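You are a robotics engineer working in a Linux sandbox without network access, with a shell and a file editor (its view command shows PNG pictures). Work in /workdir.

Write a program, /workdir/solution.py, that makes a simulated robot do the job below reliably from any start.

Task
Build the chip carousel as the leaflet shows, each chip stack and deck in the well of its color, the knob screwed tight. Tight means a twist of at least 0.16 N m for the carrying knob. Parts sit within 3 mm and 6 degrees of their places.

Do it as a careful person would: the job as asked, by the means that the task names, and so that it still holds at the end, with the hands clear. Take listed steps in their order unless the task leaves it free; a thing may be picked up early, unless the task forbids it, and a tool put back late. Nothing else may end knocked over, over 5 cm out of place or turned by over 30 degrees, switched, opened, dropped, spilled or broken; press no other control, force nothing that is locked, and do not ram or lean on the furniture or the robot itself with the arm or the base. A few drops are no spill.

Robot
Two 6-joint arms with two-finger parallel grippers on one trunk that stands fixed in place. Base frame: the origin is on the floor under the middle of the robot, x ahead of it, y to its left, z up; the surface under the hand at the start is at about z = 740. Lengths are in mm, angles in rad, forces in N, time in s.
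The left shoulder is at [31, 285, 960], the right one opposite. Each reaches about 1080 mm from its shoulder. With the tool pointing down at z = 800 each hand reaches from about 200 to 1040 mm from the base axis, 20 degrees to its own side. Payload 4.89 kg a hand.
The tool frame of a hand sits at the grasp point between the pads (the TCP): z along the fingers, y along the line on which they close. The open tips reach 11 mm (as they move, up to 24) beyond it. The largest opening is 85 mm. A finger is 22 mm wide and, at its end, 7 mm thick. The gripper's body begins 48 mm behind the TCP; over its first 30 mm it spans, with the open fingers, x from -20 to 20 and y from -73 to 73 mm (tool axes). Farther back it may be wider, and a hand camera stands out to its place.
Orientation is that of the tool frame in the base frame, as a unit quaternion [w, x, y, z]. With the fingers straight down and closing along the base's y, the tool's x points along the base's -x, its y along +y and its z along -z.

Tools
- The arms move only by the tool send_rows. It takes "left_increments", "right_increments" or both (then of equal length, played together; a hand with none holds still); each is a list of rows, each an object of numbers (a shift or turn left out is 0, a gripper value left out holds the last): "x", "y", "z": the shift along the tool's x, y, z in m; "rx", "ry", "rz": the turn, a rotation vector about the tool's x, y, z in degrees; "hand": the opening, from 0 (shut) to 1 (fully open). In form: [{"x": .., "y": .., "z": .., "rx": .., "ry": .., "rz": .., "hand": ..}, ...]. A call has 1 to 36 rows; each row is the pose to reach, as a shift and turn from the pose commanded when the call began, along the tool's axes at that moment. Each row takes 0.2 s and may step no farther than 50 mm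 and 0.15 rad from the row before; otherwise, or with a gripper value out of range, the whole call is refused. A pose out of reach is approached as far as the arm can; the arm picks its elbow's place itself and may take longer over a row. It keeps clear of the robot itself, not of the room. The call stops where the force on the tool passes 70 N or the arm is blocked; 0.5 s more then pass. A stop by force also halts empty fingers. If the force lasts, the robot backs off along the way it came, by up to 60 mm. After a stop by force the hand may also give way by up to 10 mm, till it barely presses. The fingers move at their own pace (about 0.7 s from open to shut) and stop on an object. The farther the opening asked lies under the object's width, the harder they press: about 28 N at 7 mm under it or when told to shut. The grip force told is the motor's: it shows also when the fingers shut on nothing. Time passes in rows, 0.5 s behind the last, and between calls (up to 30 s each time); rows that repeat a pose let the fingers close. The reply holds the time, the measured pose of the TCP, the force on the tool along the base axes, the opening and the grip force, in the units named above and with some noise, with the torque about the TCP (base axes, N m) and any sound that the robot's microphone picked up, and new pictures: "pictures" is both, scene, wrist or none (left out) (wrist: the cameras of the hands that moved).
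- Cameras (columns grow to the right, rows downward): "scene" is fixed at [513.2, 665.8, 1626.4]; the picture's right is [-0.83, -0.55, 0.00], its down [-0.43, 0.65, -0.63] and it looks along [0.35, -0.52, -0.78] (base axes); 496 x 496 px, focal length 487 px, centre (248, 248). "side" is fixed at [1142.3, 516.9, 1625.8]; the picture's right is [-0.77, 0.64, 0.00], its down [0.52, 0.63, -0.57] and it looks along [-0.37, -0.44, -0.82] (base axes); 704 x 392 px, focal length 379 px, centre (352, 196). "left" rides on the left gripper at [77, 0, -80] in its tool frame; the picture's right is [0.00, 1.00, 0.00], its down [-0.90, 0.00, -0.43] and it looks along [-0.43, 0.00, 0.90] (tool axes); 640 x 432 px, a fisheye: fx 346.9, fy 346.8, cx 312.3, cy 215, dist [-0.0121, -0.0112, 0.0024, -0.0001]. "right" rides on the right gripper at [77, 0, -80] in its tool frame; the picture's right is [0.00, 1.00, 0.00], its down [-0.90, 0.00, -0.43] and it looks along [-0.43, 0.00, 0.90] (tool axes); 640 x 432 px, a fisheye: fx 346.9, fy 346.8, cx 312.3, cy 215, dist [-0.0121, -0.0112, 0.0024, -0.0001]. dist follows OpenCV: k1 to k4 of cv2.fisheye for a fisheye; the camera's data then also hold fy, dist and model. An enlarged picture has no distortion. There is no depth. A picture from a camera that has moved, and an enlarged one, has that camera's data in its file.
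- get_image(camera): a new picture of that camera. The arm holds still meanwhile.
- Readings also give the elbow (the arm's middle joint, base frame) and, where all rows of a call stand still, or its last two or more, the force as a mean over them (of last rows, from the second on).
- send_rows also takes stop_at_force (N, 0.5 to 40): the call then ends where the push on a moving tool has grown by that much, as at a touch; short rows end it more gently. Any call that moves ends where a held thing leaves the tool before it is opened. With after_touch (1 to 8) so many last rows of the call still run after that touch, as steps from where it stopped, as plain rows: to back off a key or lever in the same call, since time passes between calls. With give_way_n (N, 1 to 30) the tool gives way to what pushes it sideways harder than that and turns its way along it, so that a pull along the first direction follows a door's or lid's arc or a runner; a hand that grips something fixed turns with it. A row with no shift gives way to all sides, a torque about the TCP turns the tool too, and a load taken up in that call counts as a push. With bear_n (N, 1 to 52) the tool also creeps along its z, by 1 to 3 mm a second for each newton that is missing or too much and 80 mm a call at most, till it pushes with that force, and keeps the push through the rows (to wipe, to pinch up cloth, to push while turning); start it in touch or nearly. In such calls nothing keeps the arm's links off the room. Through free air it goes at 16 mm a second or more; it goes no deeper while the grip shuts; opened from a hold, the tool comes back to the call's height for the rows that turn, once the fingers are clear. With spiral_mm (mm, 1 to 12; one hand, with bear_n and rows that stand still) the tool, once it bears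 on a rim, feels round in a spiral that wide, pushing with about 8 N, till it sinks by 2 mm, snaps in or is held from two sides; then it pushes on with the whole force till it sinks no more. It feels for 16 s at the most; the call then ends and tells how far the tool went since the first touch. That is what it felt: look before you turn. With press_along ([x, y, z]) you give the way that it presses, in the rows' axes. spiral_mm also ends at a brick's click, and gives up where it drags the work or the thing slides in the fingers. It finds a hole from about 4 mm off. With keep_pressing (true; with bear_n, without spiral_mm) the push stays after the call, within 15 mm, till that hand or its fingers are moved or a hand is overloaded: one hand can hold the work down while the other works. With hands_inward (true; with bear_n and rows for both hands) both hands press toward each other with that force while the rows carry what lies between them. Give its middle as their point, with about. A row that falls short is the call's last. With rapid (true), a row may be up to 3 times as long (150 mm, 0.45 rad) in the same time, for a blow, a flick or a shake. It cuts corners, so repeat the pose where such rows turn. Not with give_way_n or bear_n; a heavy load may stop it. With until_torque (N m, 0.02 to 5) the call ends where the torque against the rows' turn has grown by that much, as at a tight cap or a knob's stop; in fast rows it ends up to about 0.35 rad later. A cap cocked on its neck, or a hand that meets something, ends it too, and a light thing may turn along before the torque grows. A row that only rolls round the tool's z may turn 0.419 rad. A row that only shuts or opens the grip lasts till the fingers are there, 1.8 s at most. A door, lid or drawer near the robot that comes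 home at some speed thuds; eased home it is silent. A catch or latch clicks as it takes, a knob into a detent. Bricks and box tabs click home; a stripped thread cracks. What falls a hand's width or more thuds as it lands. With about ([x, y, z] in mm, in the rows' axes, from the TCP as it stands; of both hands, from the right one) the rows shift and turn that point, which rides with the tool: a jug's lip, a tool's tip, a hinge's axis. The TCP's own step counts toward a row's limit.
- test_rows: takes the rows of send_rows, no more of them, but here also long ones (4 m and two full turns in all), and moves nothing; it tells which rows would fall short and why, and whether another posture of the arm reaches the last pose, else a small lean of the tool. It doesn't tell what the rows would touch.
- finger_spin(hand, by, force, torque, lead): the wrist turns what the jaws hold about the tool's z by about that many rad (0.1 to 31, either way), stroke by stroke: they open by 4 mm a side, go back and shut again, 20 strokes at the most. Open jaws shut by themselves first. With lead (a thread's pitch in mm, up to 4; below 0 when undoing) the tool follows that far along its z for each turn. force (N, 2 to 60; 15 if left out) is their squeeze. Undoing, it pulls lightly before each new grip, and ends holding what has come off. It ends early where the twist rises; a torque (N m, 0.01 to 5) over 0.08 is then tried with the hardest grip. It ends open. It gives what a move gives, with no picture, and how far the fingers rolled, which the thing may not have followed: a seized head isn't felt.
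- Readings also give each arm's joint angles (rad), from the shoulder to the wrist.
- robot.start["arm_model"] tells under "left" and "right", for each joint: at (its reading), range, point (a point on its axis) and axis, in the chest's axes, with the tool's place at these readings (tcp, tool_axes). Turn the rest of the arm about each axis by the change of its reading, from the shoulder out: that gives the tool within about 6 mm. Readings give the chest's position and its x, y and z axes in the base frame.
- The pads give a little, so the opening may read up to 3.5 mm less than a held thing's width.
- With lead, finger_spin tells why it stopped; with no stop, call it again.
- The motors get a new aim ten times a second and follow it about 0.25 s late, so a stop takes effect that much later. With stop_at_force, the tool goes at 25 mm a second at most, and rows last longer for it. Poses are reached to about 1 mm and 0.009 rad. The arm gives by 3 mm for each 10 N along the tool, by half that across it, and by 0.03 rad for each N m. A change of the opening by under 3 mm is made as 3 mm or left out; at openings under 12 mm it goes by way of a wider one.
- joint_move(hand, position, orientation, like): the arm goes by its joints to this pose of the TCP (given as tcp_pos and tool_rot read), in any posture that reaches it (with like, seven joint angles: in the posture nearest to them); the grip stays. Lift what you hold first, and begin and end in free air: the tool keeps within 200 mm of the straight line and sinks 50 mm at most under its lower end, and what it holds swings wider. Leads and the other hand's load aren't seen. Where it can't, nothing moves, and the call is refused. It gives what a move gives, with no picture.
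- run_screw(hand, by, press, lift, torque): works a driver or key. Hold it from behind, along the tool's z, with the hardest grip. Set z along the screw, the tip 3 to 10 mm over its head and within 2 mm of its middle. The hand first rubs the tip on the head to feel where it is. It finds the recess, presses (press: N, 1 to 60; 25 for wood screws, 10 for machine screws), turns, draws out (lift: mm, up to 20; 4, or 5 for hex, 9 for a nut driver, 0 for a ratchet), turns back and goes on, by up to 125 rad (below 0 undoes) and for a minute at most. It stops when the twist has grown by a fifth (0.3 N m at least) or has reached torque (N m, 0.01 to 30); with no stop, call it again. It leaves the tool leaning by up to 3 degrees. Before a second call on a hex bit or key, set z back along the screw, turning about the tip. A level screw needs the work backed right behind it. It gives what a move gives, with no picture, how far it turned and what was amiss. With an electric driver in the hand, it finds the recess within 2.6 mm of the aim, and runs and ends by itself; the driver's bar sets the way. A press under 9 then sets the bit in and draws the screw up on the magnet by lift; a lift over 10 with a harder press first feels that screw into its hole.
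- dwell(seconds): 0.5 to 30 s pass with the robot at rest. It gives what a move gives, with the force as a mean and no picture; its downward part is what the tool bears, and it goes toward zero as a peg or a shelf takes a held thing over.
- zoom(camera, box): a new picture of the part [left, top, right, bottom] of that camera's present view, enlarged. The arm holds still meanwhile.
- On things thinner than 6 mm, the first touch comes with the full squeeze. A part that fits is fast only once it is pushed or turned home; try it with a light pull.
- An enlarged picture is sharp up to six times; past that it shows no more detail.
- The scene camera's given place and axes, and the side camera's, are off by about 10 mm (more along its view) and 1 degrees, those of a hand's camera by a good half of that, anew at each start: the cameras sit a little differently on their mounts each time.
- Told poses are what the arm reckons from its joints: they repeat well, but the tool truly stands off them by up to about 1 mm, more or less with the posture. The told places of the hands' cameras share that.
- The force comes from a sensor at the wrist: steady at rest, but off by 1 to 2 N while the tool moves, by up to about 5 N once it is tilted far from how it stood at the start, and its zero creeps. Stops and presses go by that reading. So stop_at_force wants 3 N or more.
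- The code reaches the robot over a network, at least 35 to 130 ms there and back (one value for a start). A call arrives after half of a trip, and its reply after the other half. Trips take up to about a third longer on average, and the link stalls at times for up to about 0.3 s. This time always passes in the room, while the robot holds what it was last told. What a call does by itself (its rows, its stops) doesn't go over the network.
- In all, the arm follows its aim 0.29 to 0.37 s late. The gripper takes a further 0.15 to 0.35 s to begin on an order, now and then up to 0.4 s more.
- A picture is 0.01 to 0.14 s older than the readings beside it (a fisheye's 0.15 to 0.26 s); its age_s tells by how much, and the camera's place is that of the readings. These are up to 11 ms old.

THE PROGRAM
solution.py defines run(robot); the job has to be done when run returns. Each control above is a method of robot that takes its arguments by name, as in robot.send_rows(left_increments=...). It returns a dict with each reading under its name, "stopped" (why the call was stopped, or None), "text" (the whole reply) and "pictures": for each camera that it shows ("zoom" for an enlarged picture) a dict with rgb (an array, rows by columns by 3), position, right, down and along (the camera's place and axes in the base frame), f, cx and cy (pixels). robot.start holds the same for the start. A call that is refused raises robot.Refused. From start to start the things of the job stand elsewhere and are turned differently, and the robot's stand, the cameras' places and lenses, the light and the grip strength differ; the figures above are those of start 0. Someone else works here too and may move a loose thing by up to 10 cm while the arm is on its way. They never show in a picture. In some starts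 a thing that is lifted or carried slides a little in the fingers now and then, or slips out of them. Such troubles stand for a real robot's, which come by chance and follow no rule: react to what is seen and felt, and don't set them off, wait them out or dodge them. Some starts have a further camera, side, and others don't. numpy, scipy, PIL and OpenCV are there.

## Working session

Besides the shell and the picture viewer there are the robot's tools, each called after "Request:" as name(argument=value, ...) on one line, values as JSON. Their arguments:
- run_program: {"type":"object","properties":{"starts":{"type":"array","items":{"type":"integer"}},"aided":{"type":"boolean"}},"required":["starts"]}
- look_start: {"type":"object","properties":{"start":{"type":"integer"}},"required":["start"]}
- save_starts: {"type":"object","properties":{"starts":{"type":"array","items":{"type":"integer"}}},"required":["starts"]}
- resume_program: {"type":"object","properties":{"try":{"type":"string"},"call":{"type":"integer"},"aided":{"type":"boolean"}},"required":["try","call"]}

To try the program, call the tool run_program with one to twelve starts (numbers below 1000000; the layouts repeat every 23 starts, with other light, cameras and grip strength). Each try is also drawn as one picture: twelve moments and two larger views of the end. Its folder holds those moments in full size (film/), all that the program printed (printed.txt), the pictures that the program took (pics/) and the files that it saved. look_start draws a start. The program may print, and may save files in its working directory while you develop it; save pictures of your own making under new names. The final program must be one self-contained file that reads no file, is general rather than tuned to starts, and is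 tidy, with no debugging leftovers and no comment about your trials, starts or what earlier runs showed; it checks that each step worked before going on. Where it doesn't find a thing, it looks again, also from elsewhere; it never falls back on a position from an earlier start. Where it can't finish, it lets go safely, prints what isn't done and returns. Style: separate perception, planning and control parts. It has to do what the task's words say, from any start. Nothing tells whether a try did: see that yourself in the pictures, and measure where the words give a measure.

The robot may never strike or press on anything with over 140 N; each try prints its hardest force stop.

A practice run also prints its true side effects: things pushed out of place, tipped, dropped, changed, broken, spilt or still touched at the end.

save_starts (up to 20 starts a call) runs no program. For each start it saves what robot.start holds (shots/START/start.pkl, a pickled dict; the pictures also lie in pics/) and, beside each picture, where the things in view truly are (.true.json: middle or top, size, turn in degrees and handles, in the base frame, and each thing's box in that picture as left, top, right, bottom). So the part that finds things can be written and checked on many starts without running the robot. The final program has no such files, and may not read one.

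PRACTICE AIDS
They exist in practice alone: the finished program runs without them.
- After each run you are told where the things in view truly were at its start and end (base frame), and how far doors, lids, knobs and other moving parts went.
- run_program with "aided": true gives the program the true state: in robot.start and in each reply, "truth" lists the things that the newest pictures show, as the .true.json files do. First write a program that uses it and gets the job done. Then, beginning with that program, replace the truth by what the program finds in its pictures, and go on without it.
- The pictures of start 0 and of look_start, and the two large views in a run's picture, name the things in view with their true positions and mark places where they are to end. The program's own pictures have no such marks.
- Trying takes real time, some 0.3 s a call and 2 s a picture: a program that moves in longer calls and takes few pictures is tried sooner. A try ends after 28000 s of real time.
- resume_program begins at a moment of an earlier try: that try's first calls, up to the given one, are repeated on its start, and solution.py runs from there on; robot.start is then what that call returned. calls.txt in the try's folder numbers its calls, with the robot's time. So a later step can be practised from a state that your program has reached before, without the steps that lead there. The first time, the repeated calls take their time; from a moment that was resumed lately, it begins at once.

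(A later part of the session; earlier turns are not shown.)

```bash
cd /workdir; cat src/e_control.py; cat src/d2_plan.py
```

```text
# ======================================================================================================
# Control
# ======================================================================================================

class Trouble(Exception):
    """A step didn't work out."""


def straight(start, goal, step):
    """Poses on the straight line to the goal, at most a step apart."""
    distance, angle = gap_between(start, goal)
    count = math.ceil(max(distance / step, angle / 0.08, 1))
    shares = np.arange(1, count + 1) / count
    return pose(start[:3, :3] @ turn(np.outer(shares, turn_vector(start[:3, :3].T @ goal[:3, :3]))),
                start[:3, 3] + np.outer(shares, goal[:3, 3] - start[:3, 3]))


class Hand:
    """One arm with its gripper and its camera. While it holds a part, hold is that part's pose in the tool frame."""

    MOST_ROWS, TOUCH, SQUEEZE = 36, 4.0, 9.0

    def __init__(self, robot, side, readings):
        self.robot, self.side, self.readings = robot, side, readings
        self.arm, self.mount = Arm(side, robot.start), Mount()
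        self.part = self.hold = self.width = None

    def call(self, name, **arguments):
        reply = getattr(self.robot, name)(**arguments)
        self.readings.update(reply)
        return reply

    def reading(self, name):
        return np.array(self.readings[f"{self.side}_{name}"], float)

    @property
    def tool(self):
        w, *xyz = self.reading("tool_rot")
        return pose(Rotation.from_quat([*xyz, w]).as_matrix(), self.reading("tcp_pos"))

    @property
    def opening(self):
        return float(np.clip(self.reading("gripper_width"), 0, FULL_OPENING))

    def over(self, end, height):
        """The tool's pose with the held part straight over an end pose, its bottom at a height."""
        return shifted(end @ inverse(self.hold), (height - self.part.shape.bottom(end)) * UP)

    def send(self, rows, **options):
        """Run rows; returns why they were stopped, or None."""
        stopped = self.call("send_rows", **{f"{self.side}_increments": rows}, **options)["stopped"]
        if self.part and self.opening < self.width - self.SQUEEZE / 2:
            part, self.part = self.part, None
            part.lose()
            raise Trouble("it slipped out of the fingers")
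        if self.part:
            self.part.frame = self.tool @ self.hold
        return stopped

    def follow(self, tools, **options):
        """Move through the poses and come to rest; returns why the move was stopped, or None."""
        tools = np.concatenate([tools, tools[-1:], tools[-1:]])
        for batch in np.array_split(tools, math.ceil(len(tools) / self.MOST_ROWS)):
            steps = inverse(self.tool) @ batch
            values = np.c_[steps[:, :3, 3] / 1000, np.degrees(turn_vector(steps[:, :3, :3]))]
            stopped = self.send([dict(zip(("x", "y", "z", "rx", "ry", "rz"), row)) for row in values.tolist()], **options)
            if stopped:
                return stopped
        return None

    def move(self, tools):
        """Move through free air."""
        stopped = self.follow(tools)
        if stopped or gap_between(self.tool, tools[-1])[0] > 8:
            raise Trouble(f"the {self.side} arm fell short of its goal ({stopped})")

    def glide(self, goal, step=20.0):
        self.move(straight(self.tool, goal, step))

    def feel_to(self, goal, step):
        """Move in a straight line, no farther than to a touch; returns whether there was one."""
        return bool(self.follow(straight(self.tool, goal, step), stop_at_force=self.TOUCH))

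    def feel_for_hole(self):
        """Bear down and feel round in a spiral till the held part sinks."""
        self.send([{}] * 3, bear_n=8, spiral_mm=5, press_along=(-self.tool[2, :3]).tolist())

    def open_to(self, opening):
        self.part = None
        for _ in range(2):
            if abs(self.opening - opening) > 2.5:
                self.send([{"hand": min(opening / FULL_OPENING, 1.0)}])

    def grip(self, part, width):
        """Shut the fingers on a part, which they centre between them."""
        for _ in range(2):
            self.send([{"hand": (width - self.SQUEEZE) / FULL_OPENING}])
        if not -4.0 < self.opening - width < 2.5:
            shut = self.opening
            self.open_to(open_for(width))
            part.lose()
            raise Trouble(f"the fingers shut to {shut:.0f} mm instead of {width:.0f} mm")
        self.part, self.width, self.hold = part, self.opening, inverse(self.tool) @ part.frame
        self.hold[1, 3] -= carry(self.hold, [part.shape.middle])[0, 1]

    def spin(self, pitch, torque):
        """Screw what lies between the fingers down by some turns; returns why it stopped, or None. They end open."""
        self.part = None
        return self.call("finger_spin", hand=self.side, by=31, torque=torque, lead=pitch)["stopped"]

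    def picture(self):
        picture = self.call("get_image", camera=self.side)["pictures"][self.side]
        return View(picture, self.reading("tcp_pos"), self.opening, self.mount)

    def close_up(self, points):
        """An enlarged picture of the points, or of as many as the camera has in view."""
        lens = View(self.robot.start["pictures"][self.side], np.zeros(3), self.opening, self.mount)
        pixels = np.clip(lens.pixels_of(carry(inverse(self.tool @ self.mount.frame), points)), 0, lens.size)
        half = np.clip(np.ptp(pixels, axis=0).max() * 0.55 + 12, 50, lens.size.min() / 2)
        middle = np.clip((pixels.min(axis=0) + pixels.max(axis=0)) / 2, half, lens.size - half)
        reply = self.call("zoom", camera=self.side, box=[int(edge) for edge in (*(middle - half), *(middle + half))])
        return View(reply["pictures"]["zoom"], self.reading("tcp_pos"), self.opening, self.mount)


AMPLE_ROOM = 30.0
SIDES = {"left": 1, "right": -1}
PARKED = {side: pose(yawed(0.3 * sign) @ TOOL_DOWN, [450, 500 * sign, 1080]) for side, sign in SIDES.items()}
TILTS = np.radians([0] + [s * t for t in (10, 20, 30, 35, 40, 45, 50, 55, 60, 65) for s in (-1, 1)])


def least_gap(points, radii, solids):
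    """For each row of points with radii, the least distance from the solids, up to AMPLE_ROOM."""
    gaps = np.full(len(points), AMPLE_ROOM)
    low, high = (points - radii[:, None]).min(axis=1), (points + radii[:, None]).max(axis=1)
    for solid in solids:
        rows = np.flatnonzero(((low < solid.bounds[1] + gaps[:, None]) & (high > solid.bounds[0] - gaps[:, None])).all(axis=1))
        row, column = np.nonzero(points[rows, :, 2] - radii < solid.bounds[1][2] + AMPLE_ROOM)
        np.minimum.at(gaps, rows[row], solid.distance(points[rows[row], column]) - radii[column])
    return gaps


def tilt_of(tools):
    return np.arccos(np.clip(-tools[..., 2, 2], -1, 1))


def strain(joints):
    """A cost that grows as a posture nears full stretch, a flat wrist or the end of the hand's roll."""
    return (4 * np.maximum(0.7 - joints[..., 2], 0) ** 2 + 0.3 * (joints[..., 4] - np.pi / 2) ** 2
            + 0.03 * joints[..., 5] ** 2 + 2 * np.maximum(np.abs(joints[..., 5]) - 2.5, 0) ** 2)


class Reach:
    """Where an arm can go among solids, with its fingers so far open and a load given as points in the tool frame."""

    LINK_RADII = np.array([65.0] * 5 + [60.0] * 4)

    def __init__(self, arm, solids, opening, load=np.zeros((0, 3))):
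        self.arm, self.solids = arm, solids
        self.body = np.vstack([hand_points(round(opening)), np.c_[load, np.zeros(len(load))]])

    def room(self, joints):
        """For each posture, the least distance from the solids and that from the table."""
        tools, links = self.arm.forward(joints)
        points = np.concatenate([carry(tools, self.body[:, :3]), links], axis=1)
        radii = np.r_[self.body[:, 3], self.LINK_RADII]
        return least_gap(points, radii, self.solids), (points[..., 2] - radii).min(axis=1) - TABLE_Z

    def room_above(self, tools, rise):
        """The least room from the solids on the way straight up from each pose; below 0 where that is barred."""
        room = np.full(len(tools), AMPLE_ROOM)
        for share in (0.0, 1.0, 0.5, 0.25, 0.75):
            joints, is_reached = self.arm.solve(shifted(tools, np.multiply.outer(share * rise, UP)))
            room[~is_reached] = -1
            rows = np.flatnonzero(room > 0)
            gaps, heights = self.room(joints[rows])
            room[rows] = np.where(heights > 0.5, np.minimum(room[rows], gaps), -1)
        return room

    def between(self, stops):
        """Postures on straight lines in joint space through the stops, in steps that one row may take."""
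        path = []
        for a, b in zip(stops, stops[1:]):
            tools = self.arm.forward(np.linspace(a, b, 21))[0]
            steps = inverse(tools[:-1]) @ tools[1:]
            size = max(np.linalg.norm(steps[:, :3, 3], axis=1).max() / 36,
                       np.linalg.norm(turn_vector(steps[:, :3, :3]), axis=1).max() / 0.12)
            path += list(np.linspace(a, b, int(20 * size) + 2)[1:])

    def route(self, start, goal):
        """Tool poses that lead clear of everything from the start to the goal, by a low way if there is one."""
        ends, is_reached = self.arm.solve(np.array([start, goal]))
        if not is_reached[1]:
            return None
        room_at_ends = np.minimum(*self.room(ends))
        lowest = min(start[2, 3], goal[2, 3])
        for pull, rise in itertools.product((0.0, 0.15, 0.4, 0.7), (None, 25, 60, 100, 150, 210, 280, 350)):
            vias = np.array([start, goal])
            vias[:, 2, 3] = np.maximum(vias[:, 2, 3], lowest + (rise or 0))
            vias[:, :2, 3] += pull * (self.arm.base[:2] + [420, 0] - vias[:, :2, 3])
            joints, is_reached = self.arm.solve(vias)
            if rise is None or is_reached.all():
                path = self.between([ends[0], *([] if rise is None else joints), ends[1]])
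                probes = np.vstack([path, (np.vstack([ends[:1], path[:-1]]) + path) / 2])
                away = np.linalg.norm(self.arm.forward(probes)[0][:, None, :3, 3] - [start[:3, 3], goal[:3, 3]], axis=-1)
                wanted = np.minimum((room_at_ends - 1.0 + 0.15 * away).min(axis=1), 20.0)
                if (np.minimum(*self.room(probes)) >= wanted).all():
                    return self.arm.forward(path)[0]
        return None


def arm_solids(arm, tool):
    """Boxes round an arm that stands still."""
    links = arm.forward(arm.solve(tool)[0])[1]
    return [box(point - 75, point + 75) for point in links] + [box([-70, -80, -200], [100, 80, 25]).moved(tool)]


def survey_poses(side, turns):
    """Tool poses from which a hand sees its half of the table; they differ with the number of earlier surveys."""
    inner, outer = {"left": (150, 450), "right": (0, -250)}[side]
    heading, shift = [(0.0, 0), (0.45, -70), (-0.45, 70)][turns % 3]
    return [pose(yawed(heading) @ turn(-tilt * Y_AXIS) @ TOOL_DOWN, [x, y + shift, 1070])
            for x, y, tilt in ((560, inner, 0), (790, inner, 0.2), (790, outer, 0.2), (560, outer, 0))]


def camera_poses(target, distances, leans, headings):
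    """Tool poses whose camera looks at the target; lean is the angle of its line of sight from straight down."""
    distance, lean, heading = grid(distances, leans, headings).T
    pitch = math.acos(CAMERA_MOUNT[2, 2]) - 0.12 - lean
    tools = pose(yawed(heading) @ turn(np.outer(pitch, Y_AXIS)) @ TOOL_DOWN)
    sight = (yawed(heading) @ turn(np.outer(-lean, Y_AXIS)))[:, :, 2]
    return shifted(tools, target + distance[:, None] * sight - tools[:, :3, :3] @ CAMERA_MOUNT[:3, 3]), distance, lean


def sidelong_poses(now, target):
    """Tool poses round a point that lean as the present one does, for a look past a load."""
    offsets = grid(np.arange(-330, 331, 55), np.arange(-330, 331, 55), [0, 60]) + [*target[:2], now[2, 3]]
    return pose((yawed(np.array([-0.8, 0.0, 0.8])) @ now[:3, :3])[:, None], offsets).reshape(-1, 4, 4)


def share_in_sight(tool, points, solids):
    """The share of the points that a hand's camera would show."""
    camera = tool @ CAMERA_MOUNT
    local = carry(inverse(camera), points)
    is_seen = (np.abs(np.arctan2(local[:, :2], local[:, 2:])) < [0.8, 0.55]).all(axis=1)
    for solid in solids:
        is_seen &= ~solid.hides(camera[:3, 3], points)
    return is_seen.mean()


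def viewpoint(reach, now, tools, costs, points, blockers, riding, avoid=()):
    """Of the tool poses, a clear one near the present that shows the points well; riding solids move with the tool.
    Returns it with its cost, or None."""
    joints, is_reached = reach.arm.solve(tools)
    costs = costs + strain(joints) + 0.25 * np.linalg.norm(joints - reach.arm.solve(now)[0], axis=1)
    for tool in avoid:
        costs += 2.0 * (np.linalg.norm(tools[:, :3, 3] - tool[:3, 3], axis=1) < 170)
    rows = np.flatnonzero(is_reached)
    rows = rows[np.minimum(*reach.room(joints[rows])) > 22]
    best = None
    for row in rows[np.argsort(costs[rows])]:
        if best and costs[row] > best[1]:
            break
        hidden = 1 - share_in_sight(tools[row], points, blockers + [s.moved(tools[row]) for s in riding])
        if hidden < 0.8 and (not best or costs[row] + 4 * hidden < best[1]):
            best = tools[row], costs[row] + 4 * hidden
    return best


def orbit(reach, target):
    """Clear tool poses that look at a point from sides as different as the arm allows."""
    tools, _, _ = camera_poses(target, [330.0], [0.25, 0.55, 0.8], np.arange(-np.pi, np.pi, 0.3))
    joints, is_reached = reach.arm.solve(tools)
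    is_fit = is_reached & (strain(joints) < 1.0) & (np.minimum(*reach.room(joints)) > 25) & (tools[:, 2, 3] > TABLE_Z + 185)
    tools, joints = tools[is_fit], joints[is_fit]
    if len(tools) < 20:
        return []
    chosen = [int(joints[:, 5].argmin())]
    while len(chosen) < 6:
        unlike = np.linalg.norm((tools[:, None, :3, :3] - tools[chosen, :3, :3]) * [1, 1, 2], axis=(2, 3)).min(axis=1)
        chosen.append(int(unlike.argmax()))
    return list(tools[sorted(chosen, key=lambda i: joints[i, 5])])


def grasps(shape, frame):
    """Tool poses that hold a resting part with the closing axis level; with each, its grip and a cost."""
    tools, grips, costs = [], [], []
    for rank, grip in enumerate(shape.grips):
        if grip.axis is None and abs(frame[2, 2]) > 0.95:
            axes = ring(24)
        else:
            axis = unit(np.cross(UP, frame[:3, 2])) if grip.axis is None else frame[:3, :3] @ grip.axis
            axes = np.outer([-1, 1], axis)[:2 * (abs(axis[2]) < 0.5)]
        point = carry(frame, [grip.point])[0]
        overhang = np.linalg.norm((point - carry(frame, [shape.middle])[0])[:2])
        for axis in axes:
            down = unit(axis * axis[2] - UP)
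            rotations = turn(np.outer(TILTS, axis)) @ np.stack([np.cross(axis, down), axis, down], axis=1)
            held = pose(rotations, point + rotations[:, :, 2] * (grip.depth - tip_reach(grip.width)))
            corners = carry(held, grid([-11, 11], [0], [tip_reach(grip.width)]))[..., 2].min(axis=1)
            floor = frame[2, 3] + grip.floor if frame[2, 2] > 0.95 else -np.inf
            tools += list(shifted(held, np.outer(np.maximum(max(floor, TABLE_Z + 1.5) - corners, 0), UP)))
            grips += [grip] * len(TILTS)
            costs += [0.05 * rank + overhang / 40] * len(TILTS)
    return np.array(tools), grips, np.array(costs)


@dataclass
class Transfer:
    """One arm takes a part from the pose start, its tool at pick, and sets it to the pose end; the rises are
    those of the straight ways down to both."""
    side: str
    grip: Grip
    start: np.ndarray
    pick: np.ndarray
    end: np.ndarray
    pick_rise: float
    end_rise: float
    cost: float
    is_final: bool = False


def open_for(width):
    """The opening in which the fingers pass by a part."""
    return min(width + 15.0, FULL_OPENING)


def transfers(arm, shape, frame, ends, solids, entry, most_tilt, end_costs=0.0):
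    """Ways in which an arm can move a part to one of the end poses, the best first, one for each end. On its way
    down to an end, the part's bottom starts above the height entry."""
    picks, grips, costs = grasps(shape, frame)
    joints, is_reached = arm.solve(picks)
    widths = np.array([open_for(grip.width) for grip in grips])
    rises = np.maximum(shape.top(frame) + 55 - picks[:, 2, 3], 50)
    ends_rises = entry + 25 - shape.bottom(ends)
    holds = inverse(frame) @ picks

    def room_cost(tools, rise, rows, wanted):
        room = np.zeros(len(tools))
        for width in np.unique(widths[rows]):
            alike = widths[rows] == width
            room[alike] = Reach(arm, solids, width).room_above(tools[alike], rise[alike])
        return np.where(room > 0.8, (1.2 * np.maximum(1 - room / wanted, 0)) ** 2, np.inf)

    places = ends[None] @ holds[:, None]
    rows = np.flatnonzero(is_reached & (tilt_of(places) < most_tilt + 0.01).any(axis=1))
    own = [solid.moved(frame) for solid in shape.solids]
    rows = rows[np.array([least_gap(carry(picks[i:i + 1], hand_points(round(widths[i]))[:, :3]),
                                    np.zeros(len(hand_points(round(widths[i])))), own)[0] > 0.5 for i in rows], bool)]
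    costs = costs[rows] + tilt_of(picks[rows]) ** 2 + strain(joints[rows]) + room_cost(picks[rows], rises[rows], rows, 14)
    rows, costs = rows[costs < np.inf], costs[costs < np.inf]
    places = places[rows]
    joints, is_reached = arm.solve(places)
    totals = costs[:, None] + tilt_of(places) ** 2 + strain(joints) + end_costs
    totals[~is_reached | (tilt_of(places) > most_tilt + 0.01)] = np.inf
    row, end = np.unravel_index(np.argsort(totals, axis=None)[:np.isfinite(totals).sum()], totals.shape)
    firsts = np.sort(np.unique(np.round(places[row, end][:, :3].reshape(-1, 12) * 4), axis=0, return_index=True)[1])
    found = {}
    for start in range(0, min(len(firsts), 2400), 200):
        r, e = row[firsts[start:start + 200]], end[firsts[start:start + 200]]
        if found and totals[r[0], e[0]] > min(t.cost for t in found.values()):
            break
        for i, j, cost in zip(rows[r], e, totals[r, e] + room_cost(places[r, e], ends_rises[e], rows[r], 5 if entry > TABLE_Z + 100 else 14)):
            if cost < (found[j].cost if j in found else np.inf):
                found[j] = Transfer(arm.side, grips[i], frame, picks[i], ends[j], rises[i], ends_rises[j], cost)
    return sorted(found.values(), key=lambda transfer: transfer.cost)


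def placement(reach, shape, hold, ends, entry, now, end_costs=0.0):
    """Which of the end poses a hand with this hold on a part does best to take; None if it can take none."""
    tools = ends @ inverse(hold)
    room = reach.room_above(tools, entry + 15 - shape.bottom(ends))
    turning = np.linalg.norm(turn_vector(now[:3, :3].T @ tools[:, :3, :3]), axis=1)
    costs = strain(reach.arm.solve(tools)[0]) + tilt_of(tools) ** 2 + np.maximum(1 - room / 4, 0) ** 2 + turning + end_costs
    return int(np.where(room > 0, costs, np.inf).argmin()) if room.max() > 0 else None


def free_spots(outline, solids, radius, near):
    """Well spread spots inside an outline on the table with room for a part, each with a cost."""
    spots = grid(*(np.arange(low, high, 15.0) for low, high in zip(outline.min(axis=0), outline.max(axis=0))), [TABLE_Z + 3])
    spots = spots[[cv2.pointPolygonTest(outline, (float(x), float(y)), False) > 0 for x, y, _ in spots]]
    room = np.min([solid.distance(spots) for solid in solids], axis=0) - radius
    costs = np.where(room > 15, (np.maximum(90 - room, 0) / 60) ** 2 + np.linalg.norm(spots[:, :2] - near[:2], axis=1) / 800, np.inf)
    chosen, left = [], costs.copy()
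    while len(chosen) < 14 and (not chosen or left.min() < np.inf):
        chosen.append(left.argmin())
        left[np.linalg.norm(spots - spots[chosen[-1]], axis=1) < 70] = np.inf
    return spots[chosen] - 3 * UP, costs[chosen]


@dataclass
class Seat:
    """Where a part belongs on the carousel: its pose there, the turns about its axis that do as well, the height at
    which it meets the first guide on its way down, and how far the hand may lean as it sets it in."""
    frame: np.ndarray
    turns: int
    entry: float
    most_tilt: float

    def ends(self, carousel):
        return carousel @ self.frame @ pose(yawed(np.arange(self.turns) * 2 * np.pi / self.turns))


def seat_of(part):
    drum = FOOT_TOP + RACE_HEIGHT
    if part.shape is STACK:
        return Seat(pose(place=[*WELLS[part.colour], drum + WELL_FLOOR + 41.5]), 24, drum + WELL_RIM, 0.36)
    if part.shape is DECK:
        return Seat(pose(place=[*SLOTS[part.colour], drum + WELL_FLOOR + DECK_HALF[2]]), 2, drum + WELL_RIM, 0.4)
    height, most_tilt = {RACE: (FOOT_TOP, 1.15), DRUM: (drum, 0.4), COVER: (drum + TUBE_TOP, 0.8),
                         KNOB: (drum + TUBE_TOP + COVER_HEIGHT, 0.0)}[part.shape]
    return Seat(pose(place=height * UP), 24, SPINDLE_TOP, most_tilt)


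def equivalents(shape, frame):
    """The poses that a resting part may as well be said to have, turned as its resting attitudes are."""
    axis = frame[:3, 2]
    if shape.is_round and abs(axis[2]) < 0.95:
        across = unit(np.cross(UP, axis))
        return [pose(np.stack([np.cross(across, axis), across, axis], axis=1), frame[:3, 3])]
    if shape is DECK:
        frames = [frame @ pose(np.diag(signs)) for signs in ((1, 1, 1), (1, -1, -1), (-1, 1, -1), (-1, -1, 1))]
        return [f for f in frames if (shape.rests[:, 2, :3] @ f[2, :3]).max() > 0.5][:1 if abs(axis[2]) > 0.9 else 2]
    return [frame]


class Planner:
    """Finds the next transfer on a part's way to its seat: straight there, or by way of the table."""

    STOP_COST = 0.8

    def __init__(self, arms, outline):
        self.arms, self.outline = arms, outline
        self.parked = {arm.side: arm_solids(other, PARKED[other.side]) for arm, other in zip(arms, arms[::-1])}

    def options(self, shape, frame, ends, solids, entry, most_tilt, end_costs, right_cost):
        found = [transfer for arm in self.arms if np.linalg.norm(frame[:2, 3] - arm.base[:2]) < 1150
                 for start in equivalents(shape, frame)
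                 for transfer in transfers(arm, shape, start, ends, solids + self.parked[arm.side], entry, most_tilt,
                                           end_costs + right_cost * (arm.side == "right"))]
        return sorted(found, key=lambda transfer: transfer.cost)

    def to_seat(self, part, frame, carousel, solids):
        """The best transfer to the seat, if there is one. The left arm is preferred: it saves changing arms."""
        seat = seat_of(part)
        found = self.options(part.shape, frame, seat.ends(carousel), solids, TABLE_Z + SPINDLE_TOP, seat.most_tilt, 0.0, 1.2)
        return [replace(transfer, is_final=True) for transfer in found[:1]]

    def table_ends(self, shape, rests, solids, near):
        """Poses on free spots of the table, each with a cost. A part is best laid with its top toward the robot."""
        radius = np.linalg.norm((carry(rests, shape.skin) - carry(rests, [shape.middle]))[..., :2], axis=-1).max()
        spots, costs = free_spots(self.outline, solids, radius, near)
        attitudes = (pose(yawed(np.arange(24) * np.pi / 12))[:, None] @ rests).reshape(-1, 4, 4)
        ends = shifted(attitudes, spots[:, None]).reshape(-1, 4, 4)
        return ends, np.repeat(costs, len(attitudes)) + 0.8 * (ends[:, 0, 2] + 1 - ends[:, 2, 2])

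    def to_table(self, shape, frame, rests, solids, near):
        """Transfers to free spots, the best for each spot and attitude."""
        ends, costs = self.table_ends(shape, rests, solids, near)
        found = self.options(shape, frame, ends, solids, TABLE_Z + 10, TILTS.max(), costs + self.STOP_COST, 0.2)
        return sorted({(*t.end[:2, 3].round(-1), t.end[2, 2].round()): t for t in found[::-1]}.values(), key=lambda t: t.cost)

    def next_transfer(self, part, frame, carousel, solids, most_stops=2):
        """The first transfer of a cheap way to the seat, with the whole way's cost; None if there is no way."""
        ways = self.to_seat(part, frame, carousel, solids)
        for stops in range(1, most_stops + 1):
            if ways and min(way.cost for way in ways) < 2.0 * stops:
                break
            rests = part.shape.rests[:1] if stops == 1 else part.shape.rests[1:]
            for first in self.to_table(part.shape, frame, rests, solids, (frame + carousel)[:3, 3] / 2)[:4] if len(rests) else ():
                if not ways or first.cost + 0.3 < min(way.cost for way in ways):
                    then = self.next_transfer(part, first.end, carousel, solids, stops - 1)
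                    ways += [replace(first, cost=first.cost + then.cost)] if then else []
        return min(ways, key=lambda way: way.cost, default=None)
```

```bash
cd /workdir; cat src/a_geometry.py src/b_shapes.py
```

```text
"""Build the chip carousel: ball race, drum, decks, chip stacks, cover and knob, in the leaflet's order.

The file has six parts: geometry, the parts' shapes, perception, planning, control and the job.
Lengths are in mm, angles in rad, forces in N; a pose is a 4 x 4 matrix in the base frame.
"""
import itertools
import math
from dataclasses import dataclass, replace
from functools import cached_property, lru_cache

import cv2
import numpy as np
from scipy.spatial.transform import Rotation

# ======================================================================================================
# Geometry
# ======================================================================================================

TABLE_Z = 740.0
UP = np.array([0.0, 0.0, 1.0])
TOOL_DOWN = np.diag([-1.0, 1.0, -1.0])


def turn(vector):
    """The rotation matrix of a rotation vector (or of an array of them)."""
    return Rotation.from_rotvec(np.reshape(vector, (-1, 3))).as_matrix().reshape(np.shape(vector) + (3,))


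def turn_vector(matrix):
    return Rotation.from_matrix(np.reshape(matrix, (-1, 3, 3))).as_rotvec().reshape(np.shape(matrix)[:-1])


def yawed(angle):
    return turn(np.multiply.outer(angle, UP))


def pose(rotation=np.eye(3), place=(0.0, 0.0, 0.0)):
    rotation, place = np.asarray(rotation, float), np.asarray(place, float)
    result = np.zeros(np.broadcast_shapes(rotation.shape[:-2], place.shape[:-1]) + (4, 4))
    result[..., :3, :3], result[..., :3, 3], result[..., 3, 3] = rotation, place, 1.0
    return result


def inverse(frame):
    return np.linalg.inv(frame)


def shifted(frame, shift):
    """The pose moved along the base axes."""
    return pose(frame[..., :3, :3], frame[..., :3, 3] + shift)


def carry(frame, points):
    """Points given in a frame (or in each of many frames), in the frame's parent."""
    return np.asarray(points, float) @ np.swapaxes(frame[..., :3, :3], -1, -2) + frame[..., None, :3, 3]


def unit(vector):
    return vector / (np.linalg.norm(vector, axis=-1, keepdims=True) + 1e-12)


def dot(a, b):
    return np.sum(a * b, axis=-1)


def aligned(a, b):
    """The least rotation that takes direction a to direction b."""
    axis = np.cross(a, b)
    return turn(unit(axis) * math.atan2(np.linalg.norm(axis), np.dot(a, b)))


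def gap_between(a, b):
    """Distance and angle between two poses."""
    return np.linalg.norm(a[:3, 3] - b[:3, 3]), np.linalg.norm(turn_vector(a[:3, :3].T @ b[:3, :3]))


def ring(count, start=0.0):
    """Unit vectors evenly spread round the z axis."""
    angle = start + np.arange(count) * 2 * np.pi / count
    return np.stack([np.cos(angle), np.sin(angle), np.zeros(count)], axis=-1)


def grid(*axes):
    return np.stack(np.meshgrid(*axes, indexing="ij"), axis=-1).reshape(-1, len(axes))


class Solid:
    """A box, or a cylinder along its own z, given by its middle's pose and its half sizes."""

    def __init__(self, frame, half, is_round):
        self.frame, self.half, self.is_round = frame, np.asarray(half, float), is_round

    def moved(self, frame):
        return Solid(frame @ self.frame, self.half, self.is_round)

    @cached_property
    def bounds(self):
        """The lowest and highest corner of an upright box round the solid."""
        reach = np.abs(self.frame[:3, :3]) @ self.half
        return self.frame[:3, 3] - reach, self.frame[:3, 3] + reach

    def heights(self, frames):
        """The solid's lowest and highest z when it is moved by each of the frames."""
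        x, y, z, middle = np.moveaxis((frames @ self.frame)[..., 2, :], -1, 0)
        flat = np.hypot(x, y) * self.half[0] if self.is_round else np.abs(x) * self.half[0] + np.abs(y) * self.half[1]
        return middle - flat - np.abs(z) * self.half[2], middle + flat + np.abs(z) * self.half[2]

    def local(self, points):
        return (points - self.frame[:3, 3]) @ self.frame[:3, :3]

    def distance(self, points):
        """Signed distance from the surface."""
        p = np.abs(self.local(points))
        if self.is_round:
            excess = [np.hypot(p[..., 0], p[..., 1]) - self.half[0], p[..., 2] - self.half[2]]
        else:
            excess = [p[..., i] - self.half[i] for i in range(3)]
        outside = np.sqrt(sum(np.maximum(e, 0) ** 2 for e in excess))
        return outside + np.minimum(np.maximum.reduce(excess), 0)

    def hides(self, eye, points, grown=0.0):
        """Whether the solid, grown by a margin, cuts the lines from the eye to the points."""
        start, half = self.local(eye), self.half + grown
        way = self.local(points) - start + 1e-9
        near, far = np.zeros(way.shape[:-1]), np.ones(way.shape[:-1])
        for i in [2] if self.is_round else range(3):
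            a, b = (-half[i] - start[i]) / way[..., i], (half[i] - start[i]) / way[..., i]
            near, far = np.maximum(near, np.minimum(a, b)), np.minimum(far, np.maximum(a, b))
        if self.is_round:
            square, middle = dot(way[..., :2], way[..., :2]), -way[..., :2] @ start[:2]
            root = np.sqrt(np.maximum(middle ** 2 - square * (start[:2] @ start[:2] - half[0] ** 2), 0))
            near, far = np.maximum(near, (middle - root) / square), np.minimum(far, (middle + root) / square)
        return near < far

    def skin(self, spacing):
        """Points on the surface."""
        x, y, z = (np.linspace(-h, h, 2 + int(2 * h / spacing)) for h in self.half)
        if self.is_round:
            rim = ring(max(8, int(2 * np.pi * self.half[0] / spacing))) * self.half[0]
            disc = grid(x, y, z[[0, -1]])
            points = np.vstack([rim + h * UP for h in z] + [disc[np.hypot(disc[:, 0], disc[:, 1]) < self.half[0]]])
        else:
            points = grid(x, y, z)
            points = points[(np.abs(points) > self.half - 1e-6).any(axis=1)]
        return carry(self.frame, points)


def cylinder(radius, low, high, at=(0.0, 0.0)):
    return Solid(pose(place=[at[0], at[1], (low + high) / 2]), [radius, radius, (high - low) / 2], True)


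def box(low, high):
    low, high = np.array(low, float), np.array(high, float)
    return Solid(pose(place=(low + high) / 2), np.abs(high - low) / 2, False)


# ======================================================================================================
# Shapes of the parts and of the hand
# ======================================================================================================

LIGHTER, DARKER, ANY = np.full(3, 3 ** -0.5), np.full(3, -3 ** -0.5), np.zeros(3)
WARMER = np.array([0.8, 0.3, -0.52])
X_AXIS, Y_AXIS = np.eye(3)[:2]


def edge_table(points, along, across, contrast=ANY, wall=ANY):
    """Points on an edge, each with the edge's direction, the way across it, and how the colour before the
    edge differs from that behind it. With a wall's normal, a point counts only where that wall faces the camera."""
    return np.stack(np.broadcast_arrays(points, along, across, contrast, wall), axis=1).astype(float)


def circle(radius, z, contrast=ANY, at=(0.0, 0.0), facing=0.0, across=None):
    out = ring(int(np.clip(radius * 2.5, 16, 90)), 0.1)
    return edge_table(out * radius + [at[0], at[1], z], np.cross(UP, out), out if across is None else across,
                      contrast, out * facing)


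def line(a, b, across, contrast=ANY, spacing=4.0):
    a, b = np.array(a, float), np.array(b, float)
    count = max(5, int(np.linalg.norm(b - a) / spacing))
    return edge_table(a + np.outer((np.arange(count) + 1) / (count + 1), b - a), unit(b - a), across, contrast)


def rectangle(half_x, half_y, z, contrast=ANY, at=(0.0, 0.0)):
    corners = np.array([[1, 1, 0], [-1, 1, 0], [-1, -1, 0], [1, -1, 0]]) * [half_x, half_y, 0] + [at[0], at[1], z]
    return np.vstack([line(a, b, np.cross(unit(b - a), UP), contrast)
                      for a, b in zip(corners, np.roll(corners, -1, axis=0))])


def printed(half_across, half_up, normal, contrast):
    """A rectangle printed on an upright face of a deck, which counts where that face is turned to the camera."""
    normal = np.array(normal, float)
    axes = np.stack([np.cross(UP, normal), UP, normal])
    table = rectangle(half_across, half_up, np.abs(normal) @ DECK_HALF, contrast)
    table[:, :3], table[:, 4] = table[:, :3] @ axes, normal
    return table


@dataclass
class Patch:
    """Points on a surface, with its normals, that should show a tone ("own": the part's colour) or lack it."""
    tone: str
    points: np.ndarray
    normals: np.ndarray
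    wanted: bool = True


def disc(tone, radii, z, count=10, wanted=True, at=(0.0, 0.0), normal=UP):
    points = np.vstack([ring(count, i) * r + [at[0], at[1], z] for i, r in enumerate(radii)])
    return Patch(tone, points, normal + 0 * points, wanted)


def band(tone, radius, heights, count=10, wanted=True):
    normals = np.vstack([ring(count, i) for i, _ in enumerate(heights)])
    return Patch(tone, normals * radius + np.outer(np.repeat(heights, count), UP), normals, wanted)


@dataclass
class Grip:
    """A place to hold a part: the point between the pads, the closing axis (None: any way round), the width,
    and how far the tips reach past the point. The tips stay above the floor, a height on the upright part."""
    point: tuple
    axis: object
    width: float
    depth: float
    floor: float = -np.inf


class Shape:
    """A kind of thing: solids for contact and hiding, edges and barrels (radius, low, high) to fit, patches
    to search for, the attitudes in which it rests (upright first) and the grips that it offers."""

    def __init__(self, solids, edges, patches, barrels=(), rests=(), grips=(), is_round=True, period=np.pi):
        self.solids, self.edges, self.patches, self.barrels = solids, np.vstack(edges), patches, barrels
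        self.grips, self.is_round, self.period = grips, is_round, period
        self.skin = np.vstack([s.skin(9.0) for s in solids])
        self.middle = (self.skin.min(axis=0) + self.skin.max(axis=0)) / 2
        self.radius = np.linalg.norm(self.skin - self.middle, axis=1).max()
        self.rests = np.array([pose(r, -self.bottom(pose(r)) * UP) for r in [np.eye(3), *rests]])

    def bottom(self, frames):
        return np.min([solid.heights(frames)[0] for solid in self.solids], axis=0)

    def top(self, frames):
        return np.max([solid.heights(frames)[1] for solid in self.solids], axis=0)

    def edges_seen_from(self, eye):
        """The table of edge points that the shape itself doesn't hide from an eye given in its frame."""
        tables = [self.edges[dot(self.edges[:, 4], eye - self.edges[:, 0]) >= 0]]
        for radius, low, high in self.barrels:
            away = math.hypot(eye[0], eye[1])
            for sign in (-1, 1) if away > 1.5 * radius else ():
                out = yawed(math.atan2(eye[1], eye[0]) + sign * math.acos(radius / away))[:, 0]
                tables.append(line(out * radius + low * UP, out * radius + high * UP, out, ANY, 2.5))
        return self.unhidden(np.vstack(tables), eye)

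    def unhidden(self, table, eye):
        for solid in self.solids:
            table = table[~solid.hides(eye, table[:, 0] + 1.5 * unit(eye - table[:, 0]), -0.7)]
        return table


SPINDLE_TOP, FOOT_TOP, RACE_HEIGHT, TUBE_TOP, COVER_HEIGHT = 156.0, 18.0, 10.0, 100.0, 16.0
WELL_RIM, WELL_FLOOR = 34.0, 6.0
WELLS = dict(zip(("white", "red", "blue", "green", "yellow", "black"), ring(6)[:, :2] * 73.9))
SLOTS = {"blue": np.array([0.0, 29.0]), "red": np.array([0.0, -29.0])}
DECK_HALF = np.array([29.2, 9.1, 45.6])
ON_SIDE, ON_FACE, OVERTURNED = turn(Y_AXIS * np.pi / 2), turn(X_AXIS * np.pi / 2), turn(Y_AXIS * np.pi)

FOOT = Shape(
    solids=[cylinder(90, 0, 11), cylinder(55, 0, FOOT_TOP - 1), cylinder(5, 0, 144), cylinder(4, 0, SPINDLE_TOP)],
    edges=[circle(89.4, 11, DARKER, facing=-1), circle(89.7, 0, DARKER, facing=1)],
    barrels=[(5, 45, 142), (4, 145, 153)],
    patches=[disc("black", (50, 70), 15), disc("black", (83,), 11, 20), disc("plain", (99,), 5, 20)])
RACE = Shape(
    solids=[cylinder(27, 0, RACE_HEIGHT)],
    edges=[circle(26.92, RACE_HEIGHT), circle(26.92, 0, facing=1), circle(5.7, RACE_HEIGHT, DARKER, facing=1)],
    barrels=[(26.92, -1, RACE_HEIGHT + 1)],
    patches=[disc("light", (13, 18), 10), disc("light", (23,), 10, 16), disc("light", (33,), 10, 16, wanted=False),
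             disc("light", (1.5,), 10, 3, wanted=False)],
    grips=[Grip((0, 0, 5), None, 54, 11, floor=1.5)])
DRUM = Shape(
    solids=[cylinder(99, 0, WELL_FLOOR), cylinder(11, 0, TUBE_TOP)]
    + [cylinder(24.5, 0, WELL_RIM, at) for at in WELLS.values()]
    + [box([-33.4, y - 13.5, 0], [33.4, y + 13.5, WELL_RIM]) for _, y in SLOTS.values()],
    edges=[circle(98.8, WELL_FLOOR, DARKER, facing=-1), circle(98.8, 0, DARKER, facing=1),
           circle(11.1, TUBE_TOP), circle(5.5, TUBE_TOP - 0.8, DARKER)]
    + [circle(r, WELL_RIM, contrast, at) for at in WELLS.values() for r, contrast in ((24.45, ANY), (22, DARKER))]
    + [rectangle(33.4, 13.5, WELL_RIM, LIGHTER, at) for at in SLOTS.values()],
    barrels=[(11, 45, 98)],
    patches=[disc("brown", (30, 60), 20), disc("brown", (91,), 6, 24), disc("brown", (112,), 10, 24, wanted=False)],
    grips=[Grip((0, 0, 85), None, 22, 15)], is_round=False, period=0.01)
DECK = Shape(
    solids=[box(-DECK_HALF, DECK_HALF)],
    edges=[rectangle(*DECK_HALF[:2], s * DECK_HALF[2]) for s in (-1, 1)]
    + [line(c - DECK_HALF * UP, c + DECK_HALF * UP, c) for c in grid([-1, 1], [-1, 1], [0]) * DECK_HALF]
    + [edge for s in (-1, 1) for edge in (printed(24.7, 40.75, s * Y_AXIS, LIGHTER), printed(19.8, 34.4, s * Y_AXIS, DARKER),
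                                          printed(4.0, 36.75, s * X_AXIS, LIGHTER))],
    patches=[Patch("own", grid(np.linspace(-26, 26, 5), [-9, 9], np.linspace(-42, 42, 5)),
                   grid(np.zeros(5), [-1, 1], np.zeros(5))),
             Patch("own", np.vstack([grid([-29, 29], [-5, 5], np.linspace(-42, 42, 5)),
                                     grid(np.linspace(-26, 26, 5), [-5, 5], [-45, 45])]),
                   np.vstack([grid([-1, 1], [0, 0], np.zeros(5)), grid(np.zeros(5), [0, 0], [-1, 1])])),
             Patch("own", grid([-36, 36], [-14, 14], [-52, 0, 52]), np.zeros((12, 3)), wanted=False)],
    rests=[ON_FACE, ON_SIDE],
    grips=[Grip((0, 0, z), axis, width, 14) for z in (31, 0) for axis, width in ((X_AXIS, 58.6), (Y_AXIS, 18))],
    is_round=False)
STACK = Shape(
    solids=[cylinder(19.5, -41.5, 41.5)],
    edges=[edge for s in (-1, 1) for edge in (circle(19.6, s * 41.5), circle(11.5, s * 41.5, DARKER),
                                              circle(19.6, s * 38.3, DARKER, facing=1, across=s * UP),
                                              circle(19.6, s * 18.0, LIGHTER, facing=1, across=s * UP))],
    barrels=[(19.45, -41, 41)],
    patches=[band("paper", 19.5, (-14, -8, 8, 14)), band("own", 19.5, (22, 28, 35)),
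             band("own", 19.5, (-22, -28, -35)), band("own", 19.5, (-14, 14), wanted=False)],
    rests=[ON_SIDE],
    grips=[Grip((0, 0, 26), None, 39, 14), Grip((0, 0, 10), None, 39, 11), Grip((0, 0, 0), None, 39, 11),
           Grip((0, 0, -10), None, 39, 11)])
COVER = Shape(
    solids=[cylinder(60, 0, 4), cylinder(16, 0, COVER_HEIGHT)],
    edges=[circle(59.8, 4, DARKER, facing=-1), circle(59.8, 0, DARKER, facing=1),
           circle(53.1, 4, WARMER), circle(49.75, 4, -WARMER), circle(16, COVER_HEIGHT)],
    patches=[disc("black", (22, 42), 4), disc("black", (51.4,), 4, 16, wanted=False), disc("dark", (54,), 4, 16),
             disc("dark", (68,), 2, 16, wanted=False)],
    grips=[Grip((0, 0, 10), None, 32, 11, floor=5.5)])
KNOB = Shape(
    solids=[cylinder(16, 0, 21), cylinder(12, 0, 26)],
    edges=[circle(15.2, 22.1, facing=-1), circle(16, 19.5, facing=1), circle(16, 0), circle(4, 0, DARKER)],
    barrels=[(16, 1, 19)],
    patches=[disc("gold", (6, 12), 23, normal=ANY), band("gold", 15, (4, 14)),
             disc("gold", (25,), 13, wanted=False, normal=ANY)],
    rests=[ON_SIDE, OVERTURNED],
    grips=[Grip((0, 0, 14), None, 32, 11, floor=3.0)], period=2 * np.pi)


def leaflet_shape():
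    """The leaflet's board, which leans back from its lower edge; it is known by its darkest drawings."""
    sheet = pose(turn(X_AXIS * math.radians(57.5)))

    def patch(wanted, *spots):
        points = np.vstack([ring(8) * r + [x, y, 0] for x, y, r in spots])
        return Patch("dark", carry(sheet, points), sheet[:3, 2] + 0 * points, wanted)

    return Shape(solids=[box([-212, -2, -120], [212, 316, 0]).moved(sheet)],
                 edges=[circle(34, 0, DARKER, (100, 47)) @ sheet[:3, :3].T], is_round=False, period=np.pi / 3,
                 patches=[patch(True, (100, 47, 14), (100, 47, 30)), patch(True, (-100, 48, 12), (-100, 48, 27)),
                          patch(True, (-152, 208, 16), (-80, 197, 8), (-15, 197, 8), (50, 222, 20)),
                          patch(False, (100, 47, 45)), patch(False, (-100, 48, 47)),
                          patch(False, (-170, 50, 20), (0, 45, 25), (170, 50, 20), (150, 135, 30))])


LEAFLET = leaflet_shape()
LEAFLET.rests = pose(yawed(-2 * np.pi / 3))[None]


class Assembly(Shape):
    """The carousel as built so far: its members' shapes, each with its pose on the foot."""

    def __init__(self, members):
        self.members = members
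        base, seat = max(members, key=lambda member: member[0] is DRUM)
        super().__init__([solid.moved(at) for shape, at in members for solid in shape.solids], [base.edges],
                         [Patch(p.tone, carry(seat, p.points), p.normals, p.wanted) for p in base.patches],
                         is_round=base.is_round, period=base.period)

    def edges_seen_from(self, eye):
        tables = []
        for shape, at in self.members:
            table = shape.edges_seen_from(carry(inverse(at), [eye])[0])
            table[:, [0, 1, 2, 4]] = table[:, [0, 1, 2, 4]] @ at[:3, :3].T
            table[:, 0] += at[:3, 3]
            tables.append(table)
        return self.unhidden(np.vstack(tables), eye)


CAMERA_MOUNT = pose(turn([0, -math.radians(25.5), 0]) @ yawed(np.pi / 2), [77.0, 0.0, -80.0])
FULL_OPENING = 85.0


def tip_reach(opening):
    """How far the finger tips reach beyond the TCP; they swing forward as they shut."""
    return math.sqrt(57.15 ** 2 - (opening / 2 - 5.2) ** 2) - 32.5


def finger_solids(opening):
    """The fingers with their links and the palm, in the tool frame."""
    tip, face = tip_reach(opening), opening / 2
    solids = [box([-20, -45, -100], [20, 45, -47])]
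    for s in (-1, 1):
        solids += [box([-11, s * face, tip - 38], [11, s * (face + 7), tip]),
                   box([-9, s * face, tip - 38], [9, s * (face + 13), tip - 6]),
                   box([-15, s * face, tip - 58], [15, s * (face + 32), tip - 37]),
                   box([-18, s * 5, -95], [18, s * (62 + 0.13 * opening), tip - 56])]
    return solids


@lru_cache(None)
def hand_points(opening):
    """Points on the hand's surface in the tool frame, each with a radius of allowance as its fourth value."""
    fingers = finger_solids(opening)
    body = [box([-58, -15, -125], [-32, 15, -82]), box([62, -12, -119], [97, 12, -84]), box([35, -12, -150], [75, 12, -110])]
    rows = [(0, 0, z, radius) for z, radius in ((-115, 44), (-140, 44), (-165, 44), (-190, 48), (-215, 50))]
    for solid in fingers + body:
        is_finger = solid.half[0] < 12 and solid in fingers
        points = solid.skin(8.0 if is_finger else 15.0)
        outside = np.min([other.distance(points) for other in fingers], axis=0) > -1
        rows += [(*point, 0.0 if is_finger else 2.0) for point in points[outside]]
    return np.array(rows)


class Part:
    """One thing on the table. Its pose is None while it isn't known; last_at then tells where it was last."""

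    def __init__(self, name, shape, colour=None):
        self.name, self.shape, self.colour = name, shape, colour
        self.frame = self.last_at = None
        self.is_inspected = False

    def lose(self):
        self.last_at, self.frame, self.is_inspected = self.middle, None, False

    @property
    def outline(self):
        return carry(self.frame, self.shape.skin[::max(1, len(self.shape.skin) // 60)])

    @property
    def solids(self):
        return [] if self.frame is None else [solid.moved(self.frame) for solid in self.shape.solids]

    @property
    def middle(self):
        return carry(self.frame, [self.shape.middle])[0]

    def tone_of(self, patch):
        return self.colour if patch.tone == "own" else patch.tone


class Scene:
    """What is known of the things on the table. The loose parts are listed in the leaflet's order."""

    def __init__(self):
        self.leaflet, self.carousel = Part("leaflet", LEAFLET), Part("carousel", Assembly([(FOOT, pose())]))
        self.loose = [Part("ball race", RACE), Part("drum", DRUM),
                      *(Part(f"{colour} deck", DECK, colour) for colour in SLOTS),
                      *(Part(f"{colour} stack", STACK, colour) for colour in WELLS),
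                      Part("cover", COVER), Part("knob", KNOB)]

    @property
    def parts(self):
        return [self.leaflet, self.carousel, *self.loose]

    def solids(self, *but):
        return [solid for part in self.parts if part not in but for solid in part.solids]

    def join(self, part, seat):
        """Make a part a member of the carousel, whose heading is that of the drum once it has one."""
        if part.shape is DRUM:
            heading = math.atan2(part.frame[1, 0], part.frame[0, 0])
            self.carousel.frame = pose(yawed(heading), self.carousel.frame[:3, 3])
        self.loose.remove(part)
        self.carousel.shape = Assembly([*self.carousel.shape.members, (part.shape, seat)])
```

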